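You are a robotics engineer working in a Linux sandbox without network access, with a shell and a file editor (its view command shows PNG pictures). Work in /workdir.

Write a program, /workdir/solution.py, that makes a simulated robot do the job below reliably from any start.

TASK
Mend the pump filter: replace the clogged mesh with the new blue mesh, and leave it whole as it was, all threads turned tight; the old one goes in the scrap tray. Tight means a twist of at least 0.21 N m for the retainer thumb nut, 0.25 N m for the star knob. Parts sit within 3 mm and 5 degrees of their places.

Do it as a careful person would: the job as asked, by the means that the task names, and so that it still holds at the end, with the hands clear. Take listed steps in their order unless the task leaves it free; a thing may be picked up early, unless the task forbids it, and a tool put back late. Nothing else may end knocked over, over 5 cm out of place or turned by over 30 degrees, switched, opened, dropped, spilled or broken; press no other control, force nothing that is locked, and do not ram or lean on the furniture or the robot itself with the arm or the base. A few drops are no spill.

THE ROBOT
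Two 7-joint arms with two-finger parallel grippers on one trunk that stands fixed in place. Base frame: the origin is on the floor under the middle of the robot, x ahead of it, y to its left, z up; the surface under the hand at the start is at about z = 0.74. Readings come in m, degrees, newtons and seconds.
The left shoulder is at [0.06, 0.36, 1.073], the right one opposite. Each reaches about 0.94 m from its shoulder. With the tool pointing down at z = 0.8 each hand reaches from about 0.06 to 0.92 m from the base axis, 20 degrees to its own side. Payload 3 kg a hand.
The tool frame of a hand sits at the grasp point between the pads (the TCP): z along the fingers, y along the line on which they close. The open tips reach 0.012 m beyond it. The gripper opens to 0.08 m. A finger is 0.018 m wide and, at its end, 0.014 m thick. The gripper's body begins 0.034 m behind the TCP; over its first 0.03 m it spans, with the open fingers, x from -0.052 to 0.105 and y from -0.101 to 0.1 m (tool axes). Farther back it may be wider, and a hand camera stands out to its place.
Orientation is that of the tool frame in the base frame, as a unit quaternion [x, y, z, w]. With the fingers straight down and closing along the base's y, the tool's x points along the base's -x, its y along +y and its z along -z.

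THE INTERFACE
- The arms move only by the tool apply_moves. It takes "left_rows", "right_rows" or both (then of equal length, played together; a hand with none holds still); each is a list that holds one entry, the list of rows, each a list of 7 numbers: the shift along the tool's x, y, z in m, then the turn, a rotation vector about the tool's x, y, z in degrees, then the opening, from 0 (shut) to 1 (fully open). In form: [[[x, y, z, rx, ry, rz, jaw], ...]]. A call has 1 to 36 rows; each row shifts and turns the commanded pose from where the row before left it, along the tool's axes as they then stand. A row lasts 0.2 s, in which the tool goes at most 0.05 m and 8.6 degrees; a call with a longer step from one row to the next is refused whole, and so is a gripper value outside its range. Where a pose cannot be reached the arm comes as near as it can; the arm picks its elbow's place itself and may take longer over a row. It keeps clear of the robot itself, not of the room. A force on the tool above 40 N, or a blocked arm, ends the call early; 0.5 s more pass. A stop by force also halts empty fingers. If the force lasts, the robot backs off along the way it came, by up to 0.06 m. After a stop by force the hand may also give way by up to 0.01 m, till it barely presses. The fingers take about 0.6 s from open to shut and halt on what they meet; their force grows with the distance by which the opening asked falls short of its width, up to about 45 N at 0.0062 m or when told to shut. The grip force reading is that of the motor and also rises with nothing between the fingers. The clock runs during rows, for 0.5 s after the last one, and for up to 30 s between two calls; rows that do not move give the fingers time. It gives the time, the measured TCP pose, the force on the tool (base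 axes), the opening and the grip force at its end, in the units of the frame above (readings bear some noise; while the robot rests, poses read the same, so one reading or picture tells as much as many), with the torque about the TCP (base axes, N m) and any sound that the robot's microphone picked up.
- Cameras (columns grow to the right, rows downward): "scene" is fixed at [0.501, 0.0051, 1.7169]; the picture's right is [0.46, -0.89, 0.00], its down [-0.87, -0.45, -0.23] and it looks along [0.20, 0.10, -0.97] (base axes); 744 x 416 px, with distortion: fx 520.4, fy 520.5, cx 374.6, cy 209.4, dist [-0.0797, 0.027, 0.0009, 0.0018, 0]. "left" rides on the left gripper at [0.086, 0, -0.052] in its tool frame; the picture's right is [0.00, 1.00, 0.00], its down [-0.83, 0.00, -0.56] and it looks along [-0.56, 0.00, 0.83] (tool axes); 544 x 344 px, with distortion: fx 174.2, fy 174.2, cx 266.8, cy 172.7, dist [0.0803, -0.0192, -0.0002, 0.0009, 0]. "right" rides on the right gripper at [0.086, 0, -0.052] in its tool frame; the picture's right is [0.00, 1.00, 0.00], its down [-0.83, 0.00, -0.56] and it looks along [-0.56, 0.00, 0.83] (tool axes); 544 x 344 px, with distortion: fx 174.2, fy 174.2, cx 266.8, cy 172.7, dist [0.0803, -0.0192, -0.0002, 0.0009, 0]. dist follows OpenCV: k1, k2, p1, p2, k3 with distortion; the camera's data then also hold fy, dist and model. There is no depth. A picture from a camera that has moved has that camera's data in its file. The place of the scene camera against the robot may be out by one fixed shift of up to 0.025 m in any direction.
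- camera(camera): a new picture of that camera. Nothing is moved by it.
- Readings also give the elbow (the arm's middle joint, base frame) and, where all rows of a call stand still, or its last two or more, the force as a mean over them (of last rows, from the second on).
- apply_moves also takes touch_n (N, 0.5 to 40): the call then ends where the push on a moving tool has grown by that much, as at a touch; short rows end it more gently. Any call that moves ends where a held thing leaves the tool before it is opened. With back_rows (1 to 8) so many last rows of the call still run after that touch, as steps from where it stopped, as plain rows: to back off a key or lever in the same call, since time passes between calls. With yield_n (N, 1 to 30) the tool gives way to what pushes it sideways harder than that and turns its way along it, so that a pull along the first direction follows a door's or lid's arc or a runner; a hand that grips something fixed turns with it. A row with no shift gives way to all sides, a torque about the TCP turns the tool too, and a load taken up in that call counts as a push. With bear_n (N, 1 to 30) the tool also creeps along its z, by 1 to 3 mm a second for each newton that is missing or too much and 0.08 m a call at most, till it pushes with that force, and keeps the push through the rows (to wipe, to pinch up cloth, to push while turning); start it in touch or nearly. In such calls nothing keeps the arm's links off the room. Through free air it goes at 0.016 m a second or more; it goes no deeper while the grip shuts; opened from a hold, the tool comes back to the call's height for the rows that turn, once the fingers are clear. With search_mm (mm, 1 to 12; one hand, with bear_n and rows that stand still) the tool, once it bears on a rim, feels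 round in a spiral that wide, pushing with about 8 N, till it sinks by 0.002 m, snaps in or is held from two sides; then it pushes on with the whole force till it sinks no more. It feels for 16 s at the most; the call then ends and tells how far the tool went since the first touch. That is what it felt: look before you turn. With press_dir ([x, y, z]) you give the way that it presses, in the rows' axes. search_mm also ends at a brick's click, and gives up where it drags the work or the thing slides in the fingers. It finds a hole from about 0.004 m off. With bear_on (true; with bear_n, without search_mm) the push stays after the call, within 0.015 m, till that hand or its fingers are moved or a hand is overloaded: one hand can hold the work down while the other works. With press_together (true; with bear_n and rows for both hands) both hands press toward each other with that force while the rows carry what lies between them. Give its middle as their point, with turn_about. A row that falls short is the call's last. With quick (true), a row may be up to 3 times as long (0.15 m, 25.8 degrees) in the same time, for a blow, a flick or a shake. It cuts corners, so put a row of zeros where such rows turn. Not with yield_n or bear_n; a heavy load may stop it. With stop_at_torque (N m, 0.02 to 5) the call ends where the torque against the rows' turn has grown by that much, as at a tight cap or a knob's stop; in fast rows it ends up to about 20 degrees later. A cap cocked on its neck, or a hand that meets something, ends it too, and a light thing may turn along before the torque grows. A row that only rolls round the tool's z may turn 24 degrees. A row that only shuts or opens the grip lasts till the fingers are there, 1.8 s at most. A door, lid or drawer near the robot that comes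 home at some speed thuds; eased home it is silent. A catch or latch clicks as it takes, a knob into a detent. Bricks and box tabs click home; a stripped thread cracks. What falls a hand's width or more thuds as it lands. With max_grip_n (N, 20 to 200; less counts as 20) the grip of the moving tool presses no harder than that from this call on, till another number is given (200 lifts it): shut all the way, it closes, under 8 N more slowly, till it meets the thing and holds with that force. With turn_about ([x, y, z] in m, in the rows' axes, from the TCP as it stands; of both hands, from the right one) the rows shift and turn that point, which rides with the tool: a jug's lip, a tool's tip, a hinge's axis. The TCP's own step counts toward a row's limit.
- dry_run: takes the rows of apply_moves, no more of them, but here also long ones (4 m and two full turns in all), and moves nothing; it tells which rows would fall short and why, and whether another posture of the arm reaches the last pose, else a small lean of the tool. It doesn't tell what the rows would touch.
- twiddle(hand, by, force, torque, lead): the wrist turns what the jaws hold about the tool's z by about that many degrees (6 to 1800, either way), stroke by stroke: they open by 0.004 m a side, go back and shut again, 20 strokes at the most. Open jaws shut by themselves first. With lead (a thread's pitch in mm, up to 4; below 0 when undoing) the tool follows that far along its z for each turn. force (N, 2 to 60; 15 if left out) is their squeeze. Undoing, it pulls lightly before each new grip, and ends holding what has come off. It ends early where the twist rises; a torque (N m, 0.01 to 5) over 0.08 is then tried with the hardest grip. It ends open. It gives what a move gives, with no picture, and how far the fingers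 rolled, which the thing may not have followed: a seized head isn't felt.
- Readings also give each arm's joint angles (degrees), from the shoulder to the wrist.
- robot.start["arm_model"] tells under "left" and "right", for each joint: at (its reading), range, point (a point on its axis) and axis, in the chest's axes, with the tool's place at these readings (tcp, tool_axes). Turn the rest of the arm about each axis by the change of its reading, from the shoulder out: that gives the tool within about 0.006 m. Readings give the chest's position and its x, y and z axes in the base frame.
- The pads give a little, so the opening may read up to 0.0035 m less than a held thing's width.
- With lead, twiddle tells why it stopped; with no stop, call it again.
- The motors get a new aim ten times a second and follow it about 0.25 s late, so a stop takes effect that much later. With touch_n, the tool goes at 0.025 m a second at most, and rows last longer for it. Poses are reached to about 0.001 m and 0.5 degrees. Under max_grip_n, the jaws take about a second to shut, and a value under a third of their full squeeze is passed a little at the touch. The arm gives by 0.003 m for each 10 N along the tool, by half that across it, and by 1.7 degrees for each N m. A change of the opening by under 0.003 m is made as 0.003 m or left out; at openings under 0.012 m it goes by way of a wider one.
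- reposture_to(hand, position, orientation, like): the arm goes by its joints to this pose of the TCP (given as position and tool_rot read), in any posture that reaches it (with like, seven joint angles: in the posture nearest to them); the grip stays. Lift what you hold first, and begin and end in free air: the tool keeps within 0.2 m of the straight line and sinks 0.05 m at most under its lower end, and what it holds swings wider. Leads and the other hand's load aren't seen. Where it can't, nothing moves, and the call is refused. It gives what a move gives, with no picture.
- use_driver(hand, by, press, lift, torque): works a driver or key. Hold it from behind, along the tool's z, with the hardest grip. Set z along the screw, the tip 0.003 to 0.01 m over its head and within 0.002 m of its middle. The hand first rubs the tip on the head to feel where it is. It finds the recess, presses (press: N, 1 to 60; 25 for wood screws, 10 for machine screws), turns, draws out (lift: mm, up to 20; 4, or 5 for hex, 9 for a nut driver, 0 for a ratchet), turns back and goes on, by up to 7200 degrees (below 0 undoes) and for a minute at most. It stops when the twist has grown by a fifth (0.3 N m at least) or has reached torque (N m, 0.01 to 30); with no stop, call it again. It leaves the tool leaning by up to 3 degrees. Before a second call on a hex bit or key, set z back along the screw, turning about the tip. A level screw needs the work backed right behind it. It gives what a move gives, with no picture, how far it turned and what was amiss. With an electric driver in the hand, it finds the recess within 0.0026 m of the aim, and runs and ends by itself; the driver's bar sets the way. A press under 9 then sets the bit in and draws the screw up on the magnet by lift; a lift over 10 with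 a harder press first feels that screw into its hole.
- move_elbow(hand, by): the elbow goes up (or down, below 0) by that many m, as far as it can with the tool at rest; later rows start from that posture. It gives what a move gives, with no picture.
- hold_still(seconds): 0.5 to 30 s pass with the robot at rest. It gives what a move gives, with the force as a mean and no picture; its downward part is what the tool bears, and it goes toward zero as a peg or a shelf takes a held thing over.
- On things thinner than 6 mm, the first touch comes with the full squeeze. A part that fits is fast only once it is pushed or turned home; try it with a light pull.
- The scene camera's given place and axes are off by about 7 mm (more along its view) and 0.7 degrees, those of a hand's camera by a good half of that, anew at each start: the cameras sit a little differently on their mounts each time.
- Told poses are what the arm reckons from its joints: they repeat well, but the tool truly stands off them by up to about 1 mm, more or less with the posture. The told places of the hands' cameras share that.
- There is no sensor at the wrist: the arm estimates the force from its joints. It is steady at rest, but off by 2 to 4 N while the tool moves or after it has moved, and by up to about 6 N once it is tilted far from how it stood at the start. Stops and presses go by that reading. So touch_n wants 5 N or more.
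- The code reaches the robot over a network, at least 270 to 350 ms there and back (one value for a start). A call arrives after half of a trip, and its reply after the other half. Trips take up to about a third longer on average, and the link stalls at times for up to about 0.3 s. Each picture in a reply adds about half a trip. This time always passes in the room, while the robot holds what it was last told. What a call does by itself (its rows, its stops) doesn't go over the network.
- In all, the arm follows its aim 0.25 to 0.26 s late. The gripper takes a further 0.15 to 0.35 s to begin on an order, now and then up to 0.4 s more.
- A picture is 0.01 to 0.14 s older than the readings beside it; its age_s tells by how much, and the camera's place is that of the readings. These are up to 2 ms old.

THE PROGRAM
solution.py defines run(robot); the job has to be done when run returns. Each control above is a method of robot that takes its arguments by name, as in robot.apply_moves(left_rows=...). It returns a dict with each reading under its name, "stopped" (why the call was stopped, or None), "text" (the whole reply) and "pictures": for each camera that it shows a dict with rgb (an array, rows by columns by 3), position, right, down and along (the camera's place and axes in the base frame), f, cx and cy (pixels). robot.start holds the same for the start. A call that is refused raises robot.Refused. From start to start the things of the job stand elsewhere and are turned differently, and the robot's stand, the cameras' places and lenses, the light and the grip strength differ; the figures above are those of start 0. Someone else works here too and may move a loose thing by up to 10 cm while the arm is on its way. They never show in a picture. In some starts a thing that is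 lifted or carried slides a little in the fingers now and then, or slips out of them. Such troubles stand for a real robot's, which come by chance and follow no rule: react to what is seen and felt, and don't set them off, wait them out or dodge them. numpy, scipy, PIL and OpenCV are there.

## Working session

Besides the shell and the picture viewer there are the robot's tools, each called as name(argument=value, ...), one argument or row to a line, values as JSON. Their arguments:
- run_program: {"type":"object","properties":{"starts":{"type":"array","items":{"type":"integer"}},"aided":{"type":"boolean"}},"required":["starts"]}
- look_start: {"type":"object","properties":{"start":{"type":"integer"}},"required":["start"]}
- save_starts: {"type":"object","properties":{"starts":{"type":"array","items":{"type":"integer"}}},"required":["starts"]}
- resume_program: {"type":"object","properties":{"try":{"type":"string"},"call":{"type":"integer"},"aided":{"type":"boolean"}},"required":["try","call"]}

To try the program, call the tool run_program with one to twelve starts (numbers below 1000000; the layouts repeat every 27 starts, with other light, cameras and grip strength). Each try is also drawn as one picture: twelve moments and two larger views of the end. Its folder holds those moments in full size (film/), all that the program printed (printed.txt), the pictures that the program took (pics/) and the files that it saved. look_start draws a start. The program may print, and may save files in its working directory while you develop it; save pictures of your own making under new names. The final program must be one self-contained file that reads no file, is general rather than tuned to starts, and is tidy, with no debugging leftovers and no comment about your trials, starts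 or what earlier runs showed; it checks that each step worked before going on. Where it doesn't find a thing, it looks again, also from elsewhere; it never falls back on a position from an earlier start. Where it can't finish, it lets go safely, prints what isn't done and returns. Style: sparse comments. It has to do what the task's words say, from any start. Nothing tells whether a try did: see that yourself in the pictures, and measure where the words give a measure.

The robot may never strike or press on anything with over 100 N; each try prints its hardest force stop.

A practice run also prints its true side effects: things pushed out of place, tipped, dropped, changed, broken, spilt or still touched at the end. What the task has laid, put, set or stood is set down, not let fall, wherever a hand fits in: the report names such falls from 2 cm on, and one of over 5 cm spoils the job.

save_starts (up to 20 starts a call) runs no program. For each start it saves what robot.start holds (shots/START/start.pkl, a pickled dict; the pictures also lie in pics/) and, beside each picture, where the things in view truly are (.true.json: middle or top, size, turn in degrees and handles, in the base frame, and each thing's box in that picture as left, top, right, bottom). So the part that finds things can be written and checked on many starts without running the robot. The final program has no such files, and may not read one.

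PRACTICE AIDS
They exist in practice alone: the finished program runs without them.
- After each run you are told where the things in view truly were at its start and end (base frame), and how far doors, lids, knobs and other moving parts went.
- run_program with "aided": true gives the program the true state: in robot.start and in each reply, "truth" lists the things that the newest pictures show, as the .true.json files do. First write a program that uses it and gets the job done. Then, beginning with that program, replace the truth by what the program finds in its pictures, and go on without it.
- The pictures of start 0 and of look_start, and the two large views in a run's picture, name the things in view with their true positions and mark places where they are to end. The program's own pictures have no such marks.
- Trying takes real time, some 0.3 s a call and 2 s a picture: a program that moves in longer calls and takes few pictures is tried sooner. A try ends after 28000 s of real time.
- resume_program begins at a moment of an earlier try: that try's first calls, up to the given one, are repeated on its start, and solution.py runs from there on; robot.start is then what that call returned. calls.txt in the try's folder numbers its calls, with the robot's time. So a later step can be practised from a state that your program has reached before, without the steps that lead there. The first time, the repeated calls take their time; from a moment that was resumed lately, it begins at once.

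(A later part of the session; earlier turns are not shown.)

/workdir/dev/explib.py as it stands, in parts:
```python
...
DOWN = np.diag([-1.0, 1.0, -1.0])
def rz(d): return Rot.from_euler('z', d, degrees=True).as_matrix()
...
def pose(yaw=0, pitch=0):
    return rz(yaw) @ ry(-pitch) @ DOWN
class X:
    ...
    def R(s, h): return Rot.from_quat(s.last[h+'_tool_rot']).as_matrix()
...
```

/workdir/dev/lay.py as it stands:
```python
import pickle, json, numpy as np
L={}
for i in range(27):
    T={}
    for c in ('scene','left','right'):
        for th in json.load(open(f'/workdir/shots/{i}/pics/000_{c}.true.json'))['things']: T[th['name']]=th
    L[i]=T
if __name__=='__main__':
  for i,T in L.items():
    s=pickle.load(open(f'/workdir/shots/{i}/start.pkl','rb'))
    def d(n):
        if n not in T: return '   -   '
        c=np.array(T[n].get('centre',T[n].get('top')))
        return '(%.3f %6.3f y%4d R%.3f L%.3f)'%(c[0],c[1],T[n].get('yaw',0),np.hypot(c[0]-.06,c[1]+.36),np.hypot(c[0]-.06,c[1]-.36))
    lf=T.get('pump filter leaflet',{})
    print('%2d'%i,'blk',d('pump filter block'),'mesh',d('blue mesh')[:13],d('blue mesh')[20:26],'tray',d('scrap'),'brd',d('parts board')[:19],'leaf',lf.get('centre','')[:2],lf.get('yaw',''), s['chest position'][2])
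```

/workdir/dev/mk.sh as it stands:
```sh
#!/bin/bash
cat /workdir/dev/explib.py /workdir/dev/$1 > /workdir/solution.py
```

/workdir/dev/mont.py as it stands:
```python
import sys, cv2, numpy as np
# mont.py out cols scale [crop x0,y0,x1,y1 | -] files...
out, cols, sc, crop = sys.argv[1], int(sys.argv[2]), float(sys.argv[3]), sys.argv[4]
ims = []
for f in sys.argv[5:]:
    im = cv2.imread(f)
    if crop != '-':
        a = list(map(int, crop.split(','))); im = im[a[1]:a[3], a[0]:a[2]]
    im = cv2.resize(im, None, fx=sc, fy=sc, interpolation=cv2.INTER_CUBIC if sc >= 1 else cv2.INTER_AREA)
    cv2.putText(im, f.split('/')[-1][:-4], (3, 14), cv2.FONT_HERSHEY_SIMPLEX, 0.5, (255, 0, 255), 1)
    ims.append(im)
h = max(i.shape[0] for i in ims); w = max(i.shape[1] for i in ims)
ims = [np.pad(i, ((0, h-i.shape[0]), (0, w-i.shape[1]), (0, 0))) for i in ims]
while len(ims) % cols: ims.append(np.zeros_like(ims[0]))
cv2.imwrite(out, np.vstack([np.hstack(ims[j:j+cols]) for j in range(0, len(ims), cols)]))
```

```bash
cd /workdir; ls runs; for d in $(ls -d runs/* | tail -3); do head -1 $d/printed.txt; done; cat runs/*5_start0/printed.txt | cut -c1-260
```

```text
003_start0
004_start0
005_start0
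005_start10
005_start17
1798531647.465845
1798531648.8066163
1798531647.3070838
1798531647.465845
[5] move right t 2.5 p [ 0.72   -0.0543  0.9498] rot [-0.   0.1 -0.1] F [-2.1, -1.7, -0.1] T [0.29, 0.01, -0.08] w 0.0799 g 0.2 q [18.8, 39.3, 8.2, 79.3, -6.0, 62.0, 28.0] stop None
[8] roll right t 4.1 p [ 0.7199 -0.0546  0.9497] rot [-72.3   0.1   0.1] F [-1.9, 0.1, 0.5] T [0.2, -0.05, -0.2] w 0.0799 g 0.1 q [27.9, 38.8, -4.2, 79.9, 3.1, 61.3, 95.5] stop None
[10] move right t 5.3 p [ 0.7194 -0.0533  0.8948] rot [-71.8   0.1   0.1] F [-0.2, -0.2, -0.2] T [-0.03, -0.09, 0.05] w 0.0799 g 0.1 q [27.9, 42.8, -3.9, 81.5, 3.3, 55.7, 94.9] stop None
[17] grip right t 8.0 p [ 0.7194 -0.0534  0.8948] rot [-71.7   0.1  -0.1] F [-0.9, 0.6, 1.3] T [-0.2, 0.51, 0.33] w 0.0409 g 26.7 q [27.9, 42.9, -3.9, 81.4, 3.3, 55.9, 94.8] stop None
[42] roll right t 12.3 p [ 0.7197 -0.0535  0.8954] rot [-132.1   -0.     0.1] F [-1.2, 0.6, -1.8] T [0.1, -0.04, -0.1] w 0.0407 g 25.9 q [-7.4, 53.5, 45.9, 79.4, -40.2, 63.8, -183.3] stop None
[51] grip right t 15.0 p [ 0.7197 -0.0537  0.8943] rot [-132.1   -0.     0.1] F [-1.5, 0.2, 2.1] T [0.05, -0.06, -0.11] w 0.0556 g 0.1 q [-7.4, 53.6, 45.9, 79.4, -40.2, 63.8, -183.3] stop None
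[57] roll right t 18.6 p [ 0.7197 -0.0542  0.8959] rot [-72.5  -0.2  -0. ] F [-0.5, -0.8, 0.4] T [0.21, -0.09, -0.15] w 0.0556 g 0.1 q [28.1, 42.7, -4.1, 81.5, 3.2, 56.0, 95.7] stop None
[59] move right t 19.7 p [ 0.7198 -0.0538  0.896 ] rot [-71.3   0.2   0. ] F [-0.4, -1.0, 0.4] T [0.09, 0.04, -0.12] w 0.0556 g 0.1 q [27.7, 42.7, -3.7, 81.3, 3.3, 56.0, 94.4] stop None
[66] grip right t 21.7 p [ 0.7195 -0.0535  0.8956] rot [-71.2   0.2  -0.1] F [-2.4, -2.3, 2.2] T [0.2, 0.01, -0.1] w 0.0405 g 26.2 q [27.7, 42.8, -3.7, 81.3, 3.3, 56.1, 94.4] stop None
[89] roll right t 25.3 p [ 0.7197 -0.0536  0.8965] rot [-131.1    0.2    0.1] F [0.3, -0.3, -1.5] T [0.26, -0.01, -0.03] w 0.0405 g 25.8 q [-7.6, 53.5, 46.2, 79.5, -40.3, 63.9, -184.3] stop None
[95] grip right t 26.8 p [ 0.7198 -0.0539  0.897 ] rot [-131.3    0.1    0.2] F [-0.9, -0.6, 1.3] T [0.13, -0.03, 0.15] w 0.0565 g 0.1 q [-7.6, 53.5, 46.2, 79.4, -40.3, 63.9, -184.2] stop None
[101] roll right t 30.2 p [ 0.7198 -0.0538  0.8976] rot [-71.8   0.1  -0.1] F [-0.2, -0.4, 0.4] T [0.06, 0.16, -0.17] w 0.0565 g 0.1 q [27.7, 42.7, -3.7, 81.1, 3.1, 56.4, 94.9] stop None
[103] move right t 31.4 p [ 0.7199 -0.054   0.896 ] rot [-71.2   0.   -0.2] F [-0.8, -0.8, 1.0] T [-0.01, 0.08, -0.04] w 0.0565 g 0.1 q [27.6, 42.8, -3.6, 81.1, 3.0, 56.3, 94.5] stop None
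[110] grip right t 33.4 p [ 0.7198 -0.054   0.8962] rot [-71.2   0.   -0.2] F [0.0, -0.7, 0.9] T [0.01, -0.01, 0.0] w 0.0405 g 26.3 q [27.6, 42.8, -3.6, 81.2, 3.0, 56.3, 94.5] stop None
[134] roll right t 36.9 p [ 0.7193 -0.0541  0.8974] rot [-131.3    0.1   -0.2] F [-1.2, 1.6, -0.3] T [0.15, 0.12, -0.07] w 0.0405 g 26.6 q [-7.9, 53.7, 46.6, 79.4, -40.3, 64.1, -184.3] stop None
[141] grip right t 38.4 p [ 0.7195 -0.0543  0.8975] rot [-131.1    0.     0. ] F [-0.7, 1.7, 0.5] T [-0.03, 0.06, -0.01] w 0.0565 g 0.1 q [-7.7, 53.6, 46.5, 79.3, -40.4, 64.2, -184.4] stop None
[146] roll right t 41.8 p [ 0.7201 -0.0539  0.8974] rot [-71.9   0.    0. ] F [-1.1, -0.9, 0.4] T [0.24, 0.09, 0.02] w 0.0565 g 0.1 q [27.7, 42.7, -3.7, 81.2, 3.1, 56.2, 95.1] stop None
[147] move right t 42.9 p [ 0.72   -0.0537  0.8978] rot [-71.4   0.    0. ] F [-1.3, -1.5, 0.8] T [0.3, 0.07, 0.05] w 0.0565 g 0.1 q [27.7, 42.7, -3.6, 81.2, 3.0, 56.3, 94.7] stop None
[153] grip right t 44.8 p [ 0.7197 -0.0538  0.8976] rot [-71.4   0.    0. ] F [-1.7, -1.7, 0.1] T [0.34, 0.07, 0.03] w 0.0403 g 27.1 q [27.7, 42.6, -3.6, 81.3, 3.0, 56.2, 94.7] stop None
[177] roll right t 48.4 p [ 0.7194 -0.0537  0.8985] rot [-130.9    0.1    0. ] F [-1.5, 2.3, 0.2] T [-0.15, 0.1, 0.01] w 0.0403 g 26.1 q [-7.6, 53.4, 46.3, 79.4, -40.1, 64.1, -184.6] stop None
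[183] grip right t 49.9 p [ 0.7194 -0.0537  0.8985] rot [-130.9    0.1    0. ] F [-0.2, 1.9, 0.2] T [-0.16, 0.1, -0.01] w 0.0563 g 0.0 q [-7.6, 53.3, 46.2, 79.4, -40.1, 64.1, -184.6] stop None
[189] roll right t 53.5 p [ 0.7204 -0.0537  0.8995] rot [-71.4   0.    0. ] F [-2.0, 1.1, -1.3] T [-0.19, -0.14, 0.14] w 0.0563 g 0.0 q [27.9, 42.5, -4.0, 81.1, 3.2, 56.4, 94.6] stop None
[191] move right t 54.6 p [ 0.7197 -0.054   0.8976] rot [-71.6   0.    0. ] F [-2.0, -0.9, -2.1] T [0.0, -0.12, 0.17] w 0.0563 g 0.0 q [27.9, 42.5, -4.0, 81.4, 3.3, 56.1, 94.8] stop None
[197] grip right t 56.6 p [ 0.7199 -0.0541  0.8976] rot [-71.6   0.    0. ] F [-1.9, -1.0, -1.9] T [0.02, -0.13, 0.14] w 0.0405 g 26.8 q [27.9, 42.6, -4.0, 81.3, 3.3, 56.2, 94.7] stop None
[218] roll right t 60.1 p [ 0.7192 -0.0542  0.8985] rot [-131.5    0.1   -0.2] F [-1.5, 2.3, -2.4] T [-0.03, 0.04, -0.08] w 0.0405 g 26.5 q [-7.5, 53.1, 45.9, 79.5, -39.5, 63.9, -184.3] stop None
[225] grip right t 61.3 p [ 0.7198 -0.0544  0.8988] rot [-131.5    0.1   -0.2] F [-1.0, 1.0, 0.3] T [-0.07, -0.02, -0.12] w 0.0565 g 0.0 q [-7.4, 53.1, 45.8, 79.4, -39.4, 64.0, -184.4] stop None
[231] roll right t 65.0 p [ 0.7193 -0.0542  0.8985] rot [-72.   -0.2  -0.1] F [-0.3, 0.3, -0.4] T [0.13, 0.12, 0.05] w 0.0565 g 0.1 q [28.5, 42.5, -4.6, 81.3, 3.5, 56.5, 95.1] stop None
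[233] move right t 66.1 p [ 0.7201 -0.0537  0.8998] rot [-71.3   0.3  -0.2] F [-1.2, 0.1, -1.0] T [0.03, -0.02, -0.03] w 0.0565 g 0.0 q [28.0, 42.6, -4.2, 80.9, 3.8, 56.7, 94.1] stop None
[243] grip right t 68.7 p [ 0.7198 -0.0544  0.8991] rot [-71.3   0.4   0.3] F [-0.6, 0.4, -2.6] T [0.0, -0.03, 0.11] w 0.0403 g 26.4 q [28.0, 42.3, -4.3, 81.7, 3.8, 55.8, 94.0] stop None
[264] roll right t 72.3 p [ 0.7197 -0.0547  0.9004] rot [-131.    0.    0.] F [-5.2, 1.1, -2.9] T [-0.06, 0.08, -0.03] w 0.0403 g 26.0 q [-7.3, 52.9, 45.7, 79.3, -39.4, 64.2, -185.0] stop None
[274] move right t 74.0 p [ 0.7197 -0.0546  0.9003] rot [-130.8    0.    -0.1] F [-5.6, 2.2, 0.9] T [-0.13, -0.09, -0.03] w 0.0403 g 26.1 q [-7.3, 52.9, 45.7, 79.3, -39.3, 64.1, -185.2] stop stopped in row 3 (right hand): the force on the tool changed by as mu
   >> stopped in row 3 (right hand): the force on the tool changed by as much as was asked; the commanded pose now lies on the row's line, as far along as the tool got
[283] grip right t 76.8 p [ 0.7195 -0.0546  0.8993] rot [-131.2    0.2   -0.4] F [0.1, 0.4, 2.1] T [-0.02, 0.14, -0.08] w 0.0563 g 0.1 q [-7.5, 53.0, 45.7, 79.6, -39.0, 63.8, -184.9] stop None
[288] roll right t 80.3 p [ 0.7204 -0.054   0.8996] rot [-71.6  -0.    0.2] F [-1.2, 0.6, 0.1] T [0.02, -0.08, -0.01] w 0.0563 g 0.1 q [29.7, 42.6, -6.4, 81.1, 5.2, 56.4, 93.7] stop None
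[290] move right t 81.4 p [ 0.72   -0.0541  0.8997] rot [-71.2   0.1   0.1] F [-0.9, 0.6, 0.2] T [0.04, -0.01, -0.13] w 0.0563 g 0.0 q [29.6, 42.5, -6.2, 81.3, 5.2, 56.4, 93.3] stop None
[295] grip right t 83.4 p [ 0.7199 -0.054   0.8998] rot [-71.3   0.2   0. ] F [-0.8, 1.0, 0.7] T [0.04, -0.03, -0.14] w 0.0403 g 25.8 q [29.6, 42.5, -6.2, 81.3, 5.2, 56.4, 93.4] stop None
[316] roll right t 86.9 p [ 0.7195 -0.054   0.9006] rot [-131.3    0.     0. ] F [-0.4, 0.0, -3.6] T [0.12, 0.11, -0.15] w 0.0403 g 26.9 q [-6.5, 52.3, 44.5, 79.5, -38.2, 63.7, -184.9] stop None
[325] move right t 88.6 p [ 0.7195 -0.054   0.9006] rot [-131.5    0.     0. ] F [-1.4, -1.1, -0.9] T [0.1, 0.12, -0.11] w 0.0403 g 26.2 q [-6.5, 52.2, 44.4, 79.5, -38.1, 63.6, -184.9] stop stopped in row 3 (right hand): the force on the tool changed by as muc
   >> stopped in row 3 (right hand): the force on the tool changed by as much as was asked; the commanded pose now lies on the row's line, as far along as the tool got
[331] grip right t 90.0 p [ 0.7195 -0.054   0.9007] rot [-131.5    0.     0. ] F [-0.3, -1.1, -0.8] T [0.15, 0.12, -0.16] w 0.0563 g 0.0 q [-6.5, 52.2, 44.4, 79.5, -38.1, 63.6, -184.9] stop None
[336] roll right t 93.5 p [ 0.7201 -0.0545  0.901 ] rot [-72.    0.5   0.1] F [-0.6, -0.6, 0.0] T [-0.04, 0.13, 0.1] w 0.0563 g 0.0 q [30.2, 42.5, -7.2, 81.3, 6.4, 56.5, 93.4] stop None
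[338] move right t 94.6 p [ 0.7196 -0.0538  0.9003] rot [-71.4  -0.1   0.2] F [-1.6, -0.8, -0.1] T [-0.06, 0.09, 0.12] w 0.0563 g 0.1 q [30.5, 42.5, -7.3, 81.4, 5.8, 56.3, 93.3] stop None
[344] grip right t 96.5 p [ 0.7198 -0.0535  0.9011] rot [-71.4  -0.   -0.3] F [-1.1, -1.4, -0.1] T [0.0, 0.01, 0.13] w 0.0403 g 26.7 q [30.5, 42.7, -7.3, 80.7, 5.8, 57.2, 93.3] stop None
[370] roll right t 100.2 p [ 0.7197 -0.0541  0.9022] rot [-131.1   -0.4    0.2] F [-0.4, 0.3, 0.8] T [-0.07, 0.02, -0.03] w 0.0403 g 26.2 q [-5.9, 51.9, 43.7, 79.2, -37.6, 63.9, -185.5] stop None
[377] move right t 101.7 p [ 0.7197 -0.054   0.9078] rot [-131.2   -0.2    0.2] F [-1.3, -1.6, -0.9] T [0.05, -0.11, 0.18] w 0.0403 g 26.1 q [-6.0, 51.4, 43.8, 79.1, -37.3, 64.4, -185.5] stop None
[382] move right t 103.6 p [ 0.7201 -0.0541  0.9501] rot [-131.2   -0.2    0.2] F [-0.9, -0.3, -0.5] T [0.0, 0.0, 0.01] w 0.0403 g 26.7 q [-6.4, 48.6, 45.3, 77.7, -35.3, 68.2, -186.6] stop None
[390] roll right t 106.4 p [ 0.7205 -0.0538  0.9496] rot [14.8  0.2 -0.3] F [-0.1, 0.4, -0.1] T [-0.05, 0.04, -0.06] w 0.0403 g 26.3 q [16.7, 39.7, 11.2, 78.9, -8.3, 62.4, 14.4] stop None
   truth {'name': 'pump filter block', 'centre': [0.72, -0.054, 0.817], 'size': [0.16, 0.11, 0.154], 'yaw': -112.0, 'tilt': 0, 'foot_top_z': [0.74, 0.894]}
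   truth {'name': 'blue mesh', 'centre': [0.751, -0.234, 0.777], 'size': [0.028, 0.028, 0.058], 'yaw': 110.0, 'tilt': 0, 'foot_top_z': [0.748, 0.806]}
   truth {'name': 'filter bowl', 'centre': [0.72, -0.054, 0.83], 'size': [0.052, 0.052, 0.099], 'yaw': -112.0, 'tilt': 0, 'foot_top_z': [0.781, 0.88]}
   truth {'name': 'star knob', 'centre': [0.721, -0.054, 0.944], 'size': [0.042, 0.042, 0.019], 'yaw': -89.0, 'tilt': 0, 'foot_top_z': [0.935, 0.954]}
   truth {'name': 'scrap', 'top': [0.616, 0.223, 0.744], 'size': [0.144, 0.104], 'yaw': -82.0}
   truth {'name': 'scrap tray', 'centre': [0.616, 0.223, 0.752], 'size': [0.15, 0.11, 0.025], 'yaw': -82.0, 'tilt': 0, 'foot_top_z': [0.74, 0.765]}
   truth {'name': 'parts board', 'centre': [0.698, -0.339, 0.75], 'size': [0.26, 0.28, 0.02], 'yaw': -92.0, 'tilt': 0, 'foot_top_z': [0.74, 0.76]}
   truth {'name': 'pump filter leaflet', 'centre': [0.986, -0.001, 0.873], 'size': [0.42, 0.193, 0.265], 'yaw': -96.0, 'tilt': 0, 'foot_top_z': [0.74, 1.005]}
[401] move right t 109.7 p [0.6613 0.0855 0.9513] rot [-0.5 -0.1  0.1] F [-0.5, 1.1, -2.1] T [-0.07, 0.13, 0.0] w 0.0403 g 26.6 q [29.6, 43.8, 10.1, 71.7, -7.6, 65.0, 40.7] stop None
[408] move right t 111.8 p [0.6597 0.0866 0.7746] rot [0.  0.  0.1] F [-2.4, 0.0, -0.1] T [0.09, -0.16, 0.0] w 0.0403 g 26.7 q [30.9, 59.2, 8.2, 71.3, -9.1, 50.0, 40.9] stop None
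[414] move right t 113.9 p [0.6603 0.0861 0.755 ] rot [0.  0.  0.1] F [-0.9, 1.4, 0.9] T [-0.16, -0.01, -0.2] w 0.0403 g 26.7 q [31.0, 61.5, 7.9, 69.9, -9.1, 49.1, 40.8] stop stopped in row 6 (right hand): the force on the tool changed by as much as was asked;
   >> stopped in row 6 (right hand): the force on the tool changed by as much as was asked; the commanded pose now lies on the row's line, as far along as the tool got
[418] grip right t 116.1 p [0.6597 0.0868 0.7549] rot [0.  0.  0.1] F [-0.9, 1.4, -0.5] T [-0.14, 0.03, -0.16] w 0.0603 g 0.2 q [31.1, 61.6, 7.9, 69.9, -9.1, 49.2, 40.9] stop None
[421] move right t 118.1 p [0.6609 0.0862 0.9499] rot [0.  0.1 0. ] F [-2.6, 0.1, -0.6] T [-0.01, -0.18, -0.01] w 0.0603 g 0.1 q [30.3, 44.0, 9.3, 71.4, -7.0, 65.2, 39.9] stop None
[423] move right t 120.0 p [ 0.7194 -0.0533  0.9508] rot [0.  0.  0.1] F [-1.9, 0.5, -1.0] T [-0.03, -0.38, 0.07] w 0.0799 g 0.1 q [19.3, 39.0, 7.5, 79.6, -5.2, 61.7, 27.6] stop None
[428] move right t 122.2 p [ 0.7195 -0.0541  0.8722] rot [ 0.  -0.2 -0.2] F [-1.7, 0.5, 0.1] T [-0.04, -0.23, -0.12] w 0.0799 g 0.0 q [19.8, 44.9, 6.7, 81.6, -6.2, 53.8, 28.2] stop None
[435] grip right t 125.0 p [ 0.7196 -0.0544  0.8719] rot [ 0.  -0.1 -0.3] F [-2.9, 2.4, -0.1] T [-0.11, -0.23, -0.12] w 0.0513 g 27.1 q [19.8, 44.9, 6.7, 81.6, -6.2, 53.9, 28.2] stop None
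[443] move right t 126.8 p [ 0.7205 -0.0538  0.8899] rot [0.  0.1 0.2] F [-1.9, 1.8, -1.9] T [0.04, -0.11, -0.18] w 0.0513 g 27.3 q [19.5, 43.5, 7.0, 81.2, -5.6, 55.6, 27.8] stop None
[450] move right t 128.8 p [ 0.7204 -0.0541  0.9993] rot [-0.1  0.2 -0.2] F [-1.6, -0.4, -2.1] T [0.02, -0.1, 0.05] w 0.0513 g 27.4 q [19.6, 36.7, 7.4, 76.1, -4.9, 67.8, 27.4] stop None
[459] move right t 131.5 p [ 0.6896 -0.1539  0.9995] rot [ 0.   0.  -0.1] F [-2.6, -0.2, -0.9] T [0.17, -0.24, 0.09] w 0.0513 g 27.4 q [12.7, 23.6, 6.2, 96.9, -3.0, 59.7, 20.0] stop None
[471] move left t 136.1 p [0.6902 0.0464 0.8803] rot [-69.9 -35.1  -0. ] F [-0.5, 0.7, 1.0] T [0.12, -0.18, -0.13] w 0.0799 g 0.0 q [-2.9, 38.4, 30.8, 107.6, 28.8, 17.3, -77.7] stop None
   truth {'name': 'pump filter block', 'centre': [0.72, -0.054, 0.817], 'size': [0.16, 0.11, 0.154], 'yaw': -112.0, 'tilt': 0, 'foot_top_z': [0.74, 0.894]}
   truth {'name': 'blue mesh', 'centre': [0.751, -0.234, 0.777], 'size': [0.028, 0.028, 0.058], 'yaw': 110.0, 'tilt': 0, 'foot_top_z': [0.748, 0.806]}
   truth {'name': 'filter bowl', 'centre': [0.69, -0.154, 0.959], 'size': [0.052, 0.052, 0.099], 'yaw': -112.0, 'tilt': 0, 'foot_top_z': [0.909, 1.008]}
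   truth {'name': 'star knob', 'centre': [0.66, 0.086, 0.749], 'size': [0.042, 0.042, 0.019], 'yaw': -104.0, 'tilt': 0, 'foot_top_z': [0.74, 0.759]}
   truth {'name': 'scrap', 'top': [0.616, 0.223, 0.744], 'size': [0.144, 0.104], 'yaw': -82.0}
   truth {'name': 'scrap tray', 'centre': [0.616, 0.223, 0.752], 'size': [0.15, 0.11, 0.025], 'yaw': -82.0, 'tilt': 0, 'foot_top_z': [0.74, 0.765]}
   truth {'name': 'parts board', 'centre': [0.698, -0.339, 0.75], 'size': [0.26, 0.28, 0.02], 'yaw': -92.0, 'tilt': 0, 'foot_top_z': [0.74, 0.76]}
   truth {'name': 'pump filter leaflet', 'centre': [0.986, -0.001, 0.873], 'size': [0.42, 0.193, 0.265], 'yaw': -96.0, 'tilt': 0, 'foot_top_z': [0.74, 1.005]}
   truth {'name': 'mesh retainer', 'centre': [0.72, -0.054, 0.85], 'size': [0.032, 0.032, 0.01], 'yaw': -112.0, 'tilt': 0, 'foot_top_z': [0.845, 0.855]}
   truth {'name': 'retainer thumb nut', 'centre': [0.72, -0.054, 0.862], 'size': [0.028, 0.028, 0.014], 'yaw': -112.0, 'tilt': 0, 'foot_top_z': [0.855, 0.869]}
   truth {'name': 'clogged mesh', 'centre': [0.72, -0.054, 0.816], 'size': [0.028, 0.028, 0.058], 'yaw': -112.0, 'tilt': 0, 'foot_top_z': [0.787, 0.845]}
```

```bash
cd /workdir; grep -v truth runs/005_start10/printed.txt | cut -c1-215 | (head -12; echo ...; tail -22); cd runs; python3 /workdir/dev/mont.py /workdir/tmp/a.png 2 2.6 130,60,420,290 005_start0/x_bowl_above.png 005_start0/x_bowl_up.png 005_start0/x_bowl_side.png 005_start0/x_inner.png
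```

```text
1798531648.8066163
[6] move right t 3.7 p [ 0.7904 -0.0269  0.9499] rot [-0.  -0.1  0.1] F [-0.4, 0.3, -1.0] T [0.03, -0.12, -0.17] w 0.0799 g 0.1 q [22.8, 68.3, 6.2, 27.6, -5.8, 84.2, 25.6] stop None
[9] roll right t 5.8 p [ 0.7898 -0.0265  0.9507] rot [-74.3  -0.2   0.1] F [-0.4, -1.5, 0.7] T [0.25, 0.0, -0.16] w 0.0799 g 0.0 q [25.0, 67.5, -1.4, 28.9, 1.1, 83.6, 98.6] stop None
[12] move right t 7.0 p [ 0.7912 -0.0271  0.895 ] rot [-74.2   0.3   0. ] F [0.7, -1.8, 0.0] T [0.24, 0.06, -0.08] w 0.0799 g 0.2 q [24.9, 67.0, -1.2, 38.0, 1.5, 75.0, 98.2] stop None
[17] grip right t 9.3 p [ 0.791  -0.0271  0.8943] rot [-74.2   0.2  -0.1] F [-5.6, -3.3, 0.4] T [0.12, 0.12, -0.02] w 0.0411 g 29.5 q [24.9, 67.3, -1.2, 37.3, 1.5, 75.5, 98.2] stop None
[36] roll right t 12.9 p [ 0.7903 -0.0265  0.8953] rot [-133.9   -0.2   -0.1] F [-8.7, -2.3, 2.0] T [0.13, 0.09, -0.08] w 0.0411 g 28.7 q [14.8, 70.4, 28.1, 35.4, -26.9, 78.3, -195.1] stop None
[46] grip right t 15.2 p [ 0.7901 -0.0267  0.8952] rot [-133.5   -0.3    0. ] F [0.9, -1.2, -1.3] T [0.27, 0.24, -0.07] w 0.0562 g 0.0 q [14.6, 70.0, 28.1, 36.2, -27.0, 78.0, -195.4] stop None
[51] roll right t 18.7 p [ 0.7919 -0.0267  0.8963] rot [-74.8   0.2   0. ] F [-0.5, -1.0, -1.5] T [0.22, -0.05, -0.05] w 0.0562 g 0.0 q [26.5, 67.5, -5.6, 36.9, 5.6, 75.7, 97.8] stop None
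[53] move right t 19.8 p [ 0.7909 -0.0275  0.8953] rot [-73.7   0.2  -0.1] F [-0.7, -0.8, -0.6] T [0.15, -0.04, -0.09] w 0.0562 g 0.0 q [26.6, 66.6, -5.5, 38.7, 5.4, 74.9, 96.7] stop None
[57] grip right t 21.5 p [ 0.7911 -0.0275  0.8956] rot [-73.7   0.2   0. ] F [-1.2, -0.6, -0.3] T [0.04, -0.02, -0.06] w 0.0411 g 29.1 q [26.6, 66.7, -5.5, 38.6, 5.4, 74.9, 96.7] stop None
[78] roll right t 25.0 p [ 0.7904 -0.0269  0.8965] rot [-133.5   -0.3    0.1] F [-7.5, -2.8, 0.9] T [0.18, -0.12, -0.11] w 0.0411 g 29.4 q [15.2, 70.0, 26.7, 35.6, -25.8, 78.2, -195.7] stop None
[86] grip right t 26.8 p [ 0.791  -0.0264  0.8966] rot [-133.7   -0.4    0.3] F [-0.2, -0.6, -0.3] T [0.1, -0.05, -0.03] w 0.0562 g 0.0 q [15.5, 70.3, 26.5, 35.0, -25.8, 78.4, -195.6] stop None
...
right t 99.9 p [ 0.7907 -0.027   0.9024] rot [-134.1   -0.1   -0.2] F [-1.4, 0.0, -0.9] T [0.13, -0.05, -0.12] w 0.0411 g 28.9 q [16.1, 69.0, 23.6, 35.8, -22.4, 78.1, -196.0] stop None
[345] move right t 101.3 p [ 0.7909 -0.0267  0.9079] rot [-133.9   -0.2   -0.2] F [0.4, -1.5, -1.3] T [0.14, 0.11, -0.14] w 0.0411 g 28.7 q [16.4, 69.3, 23.5, 34.3, -22.3, 79.2, -196.3] stop None
[351] move right t 103.4 p [ 0.7895 -0.0278  0.9499] rot [-133.9   -0.1   -0. ] F [-1.0, -1.1, -1.7] T [0.09, -0.19, -0.34] w 0.0411 g 28.6 q [18.6, 67.9, 19.4, 29.8, -17.9, 84.0, -197.8] stop None
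[361] roll right t 106.6 p [ 0.7901 -0.0277  0.9502] rot [0.3 0.  0. ] F [-0.3, 0.0, -0.2] T [0.11, 0.02, -0.06] w 0.0411 g 28.9 q [25.3, 67.4, -2.7, 29.1, 2.5, 83.6, 23.6] stop None
[370] move right t 109.5 p [ 0.6205 -0.0462  0.9507] rot [-0.1  0.   0. ] F [-0.5, -1.8, 0.7] T [0.34, -0.05, -0.22] w 0.0411 g 29.7 q [29.2, 23.5, 0.0, 104.7, 0.0, 51.8, 29.3] stop None
[376] move right t 111.5 p [ 0.6203 -0.0463  0.7749] rot [-0.1 -0.1  0.1] F [1.0, -0.8, 0.2] T [0.26, 0.03, -0.06] w 0.0411 g 28.6 q [29.0, 41.6, 0.2, 104.6, -0.2, 33.8, 29.5] stop None
[383] move right t 114.0 p [ 0.6198 -0.0462  0.7489] rot [-0.1  0.   0. ] F [-0.1, -1.7, -1.0] T [0.28, -0.06, 0.01] w 0.0411 g 28.6 q [29.1, 44.8, 0.2, 103.4, -0.3, 31.8, 29.5] stop stopped in row 6 (right hand): t
   >> stopped in row 6 (right hand): the force on the tool changed by as much as was asked; the commanded pose now lies on the row's line, as far along as the tool got
[388] grip right t 115.4 p [ 0.6185 -0.0468  0.7488] rot [-0.1  0.   0. ] F [-1.0, -2.5, -0.9] T [0.42, -0.13, 0.0] w 0.0603 g 0.1 q [29.1, 44.7, 0.2, 103.7, -0.3, 31.6, 29.5] stop None
   >> heard: thud
[394] move right t 117.5 p [ 0.6219 -0.0473  0.9494] rot [-0.1  0.   0. ] F [1.0, -1.5, -0.8] T [0.19, 0.12, -0.18] w 0.0603 g 0.0 q [28.7, 23.6, 0.5, 104.6, -0.3, 51.8, 29.4] stop None
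   >> heard: thud
[401] move right t 120.0 p [ 0.7894 -0.0263  0.9485] rot [0.3 0.1 0. ] F [0.1, -0.1, -0.7] T [0.1, 0.13, -0.06] w 0.0799 g 0.1 q [24.4, 68.2, 0.6, 27.9, -0.6, 84.1, 24.3] stop None
[407] move right t 122.1 p [ 0.7922 -0.0262  0.8738] rot [-0.1  0.1 -0. ] F [0.6, -1.8, 1.5] T [0.22, -0.03, -0.18] w 0.0799 g 0.2 q [24.3, 69.8, 0.6, 35.7, -0.6, 74.6, 24.7] stop None
[416] grip right t 125.0 p [ 0.792  -0.0263  0.8733] rot [-0.1  0.2 -0.1] F [0.1, -0.9, 0.0] T [0.16, -0.02, -0.13] w 0.0518 g 30.0 q [24.3, 69.9, 0.6, 35.7, -0.6, 74.6, 24.7] stop None
[424] move right t 126.7 p [ 0.7908 -0.027   0.8894] rot [-0.1 -0.3  0.1] F [5.6, 2.1, -2.8] T [0.04, 0.11, -0.26] w 0.0518 g 30.0 q [24.2, 65.9, 0.6, 40.7, -0.6, 73.1, 24.7] stop None
[434] move right t 128.5 p [ 0.79   -0.0277  0.955 ] rot [-0.1 -0.2  0.1] F [-0.2, -0.5, -2.3] T [0.1, -0.1, -0.27] w 0.0518 g 30.3 q [24.2, 65.9, 0.8, 31.1, -0.7, 82.7, 24.7] stop None
   >> right hand out of reach, approached as far as the arm can: row 4 (row 4: the arm is stretched; short by 0.009 m and 0.0 degrees)
[447] move right t 131.2 p [ 0.7611 -0.127   0.9982] rot [0.2 0.3 0.1] F [0.7, 0.0, -2.2] T [0.16, 0.16, -0.1] w 0.0514 g 29.2 q [18.1, 39.2, 0.3, 71.7, 0.0, 69.4, 18.2] stop None
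[466] move left t 135.6 p [0.7608 0.0726 0.8811] rot [-69.7 -34.9  -0.1] F [-0.4, -2.0, 1.0] T [0.13, 0.09, 0.06] w 0.0799 g 0.1 q [-4.4, 46.5, 29.1, 92.9, 19.0, 25.6, -72.8] stop None
```

View /workdir/tmp/a.png

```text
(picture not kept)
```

```bash
cd /workdir
cat > dev/kin.py <<'EOF'
import numpy as np, pickle
from scipy.spatial.transform import Rotation as Rot
from scipy.optimize import least_squares
from explib import rz, ry, DOWN, pose
S = pickle.load(open('/workdir/shots/0/start.pkl', 'rb'))
def fk(h, q):
    m = S['arm_model'][h]; R = np.eye(3); t = np.zeros(3); pts = []
    for a, p, ax, qq in zip(m['at'], m['point'], m['axis'], q):
        p = np.array(p); pts.append(R @ p + t + [0, 0, 1.073])
        r = Rot.from_rotvec(np.radians(qq - a)*np.array(ax)).as_matrix()
        t = t + R @ (p - r @ p); R = R @ r
    return R @ np.array(m['tcp']) + t + [0, 0, 1.073], R @ np.array(m['tool_axes']).T, np.array(pts)
def ik(h, p, R, q0):
    rg = np.array(S['arm_model'][h]['range'])
    def f(q):
        a, b, _ = fk(h, q)
        return np.r_[(a-p)*1000, np.degrees(Rot.from_matrix(b @ R.T).as_rotvec())*5, (q-q0)*1e-3, q[2]*3e-3]
    s = least_squares(f, np.clip(q0, rg[:, 0]+3.1, rg[:, 1]-3.1), bounds=(rg[:, 0]+3, rg[:, 1]-3))
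    return s.x, np.linalg.norm(s.fun[:6])
if __name__ == '__main__':
    np.set_printoptions(precision=0, suppress=True, linewidth=150)
    for r in (0.52, 0.58, 0.66, 0.72, 0.8, 0.86, 0.9):
        for z in (0.797, 0.84, 0.96):
            q = np.array([10, 40, 0, 80, 0, 60, -170.])
            hd = 15; p = np.array([0.06+r*np.cos(np.radians(hd)), -0.36+r*np.sin(np.radians(hd)), z])
            for th in (20, 40, 55):
                q, e = ik('right', p, pose(hd, th) @ rz(180), q)
            print(r, z, q, round(e, 1), 'wrist z %.3f' % fk('right', q)[2][5][2])
EOF
cd dev && python3 kin.py
```

```text
0.52 0.797 [  15.   29.    0.  144.   -0.  -30. -180.] 98.8 wrist z 0.941
0.52 0.84 [  15.   22.    0.  148.   -0.  -30. -180.] 83.8 wrist z 0.973
0.52 0.96 [  15.    5.    0.  156.    0.  -30. -180.] 34.2 wrist z 1.045
0.58 0.797 [  15.   36.    0.  133.   -0.  -30. -180.] 79.3 wrist z 0.919
0.58 0.84 [  15.   29.    0.  137.   -0.  -30. -180.] 66.4 wrist z 0.952
0.58 0.96 [  15.   14.    0.  145.   -0.  -30. -180.] 22.9 wrist z 1.031
0.66 0.797 [  15.   46.    0.  118.   -0.  -30. -180.] 50.0 wrist z 0.888
0.66 0.84 [ -27.   43.   40.  111. -161.   23.  -45.] 0.0 wrist z 1.010
0.66 0.96 [  15.   25.    0.  131.   -0.  -30. -180.] 3.1 wrist z 1.010
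0.72 0.797 [ -16.   54.   32.   94. -161.   19.  -45.] 0.0 wrist z 0.967
0.72 0.84 [  -9.   46.   24.   95. -161.   14.  -36.] 0.0 wrist z 1.017
0.72 0.96 [  15.   32.   -0.  118.   -0.  -25. -180.] 0.0 wrist z 1.007
0.8 0.797 [  15.   64.   -0.   87.   -0.  -26. -180.] 0.0 wrist z 0.844
0.8 0.84 [  15.   58.   -0.   91.   -0.  -24. -180.] 0.0 wrist z 0.887
0.8 0.96 [  15.   42.   -0.   99.   -0.  -16. -180.] 0.0 wrist z 1.007
0.86 0.797 [  15.   74.   -0.   65.   -0.  -14. -180.] 0.0 wrist z 0.844
0.86 0.84 [  15.   67.   -0.   71.   -0.  -13. -180.] 0.0 wrist z 0.887
0.86 0.96 [  15.   52.    0.   80.   -0.   -7. -180.] 0.0 wrist z 1.007
0.9 0.797 [  15.   90.   -0.   35.    0.    1. -180.] 0.0 wrist z 0.844
0.9 0.84 [  15.   78.    0.   50.    0.   -3. -180.] 0.0 wrist z 0.887
0.9 0.96 [  15.   61.   -0.   63.    0.    1. -180.] 0.0 wrist z 1.007
```

```bash
cd /workdir && cat > dev/handview.py <<'EOF'
import pickle, numpy as np, cv2
from scipy.spatial.transform import Rotation as Rot
outs=[]
for i in range(27):
    s=pickle.load(open(f'/workdir/shots/{i}/start.pkl','rb')); c=s['pictures']['scene']
    p=np.array(s['right_position']); R=Rot.from_quat(s['right_tool_rot']).as_matrix()
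    d=p-c['position']
    if np.linalg.norm(d)>0.75 or abs(d[2])>0.2 or abs(d[1])<0.4: continue
    xs=np.arange(-0.08,0.14,0.0004); zs=np.arange(-0.15,0.03,0.0004)
    X,Z=np.meshgrid(xs,zs)
    P=p+np.stack([X,0*X,Z],-1)@R.T
    M=np.array([c['right'],c['down'],c['along']])
    q=((P-c['position'])@M.T).reshape(-1,3)
    K=np.array([[c['f'],0,c['cx']],[0,c['fy'],c['cy']],[0,0,1]])
    uv,_=cv2.projectPoints(q,np.zeros(3),np.zeros(3),K,c['dist']); uv=uv.reshape(X.shape+(2,)).astype(np.float32)
    im=cv2.remap(c['rgb'][:,:,::-1].copy(),uv[...,0],uv[...,1],cv2.INTER_CUBIC)
    for x in np.arange(-0.08,0.14,0.02):
        for z in np.arange(-0.14,0.03,0.02): cv2.circle(im,(int((x+0.08)/0.0004),int((z+0.15)/0.0004)),2,(0,0,255) if abs(x)>1e-6 and abs(z)>1e-6 else (0,255,0),-1)
    print(i,d); outs.append(im)
outs=outs[:6]
while len(outs)%3: outs.append(outs[0]*0)
cv2.imwrite('/workdir/tmp/a.png',np.vstack([np.hstack(outs[j:j+3]) for j in range(0,len(outs),3)]))
EOF
python3 dev/handview.py
```

```text
1 [ 0.047   0.5659 -0.0504]
4 [ 0.2623  0.4121 -0.0709]
6 [ 0.1518  0.5795 -0.0253]
19 [-0.0655  0.5615 -0.1444]
```

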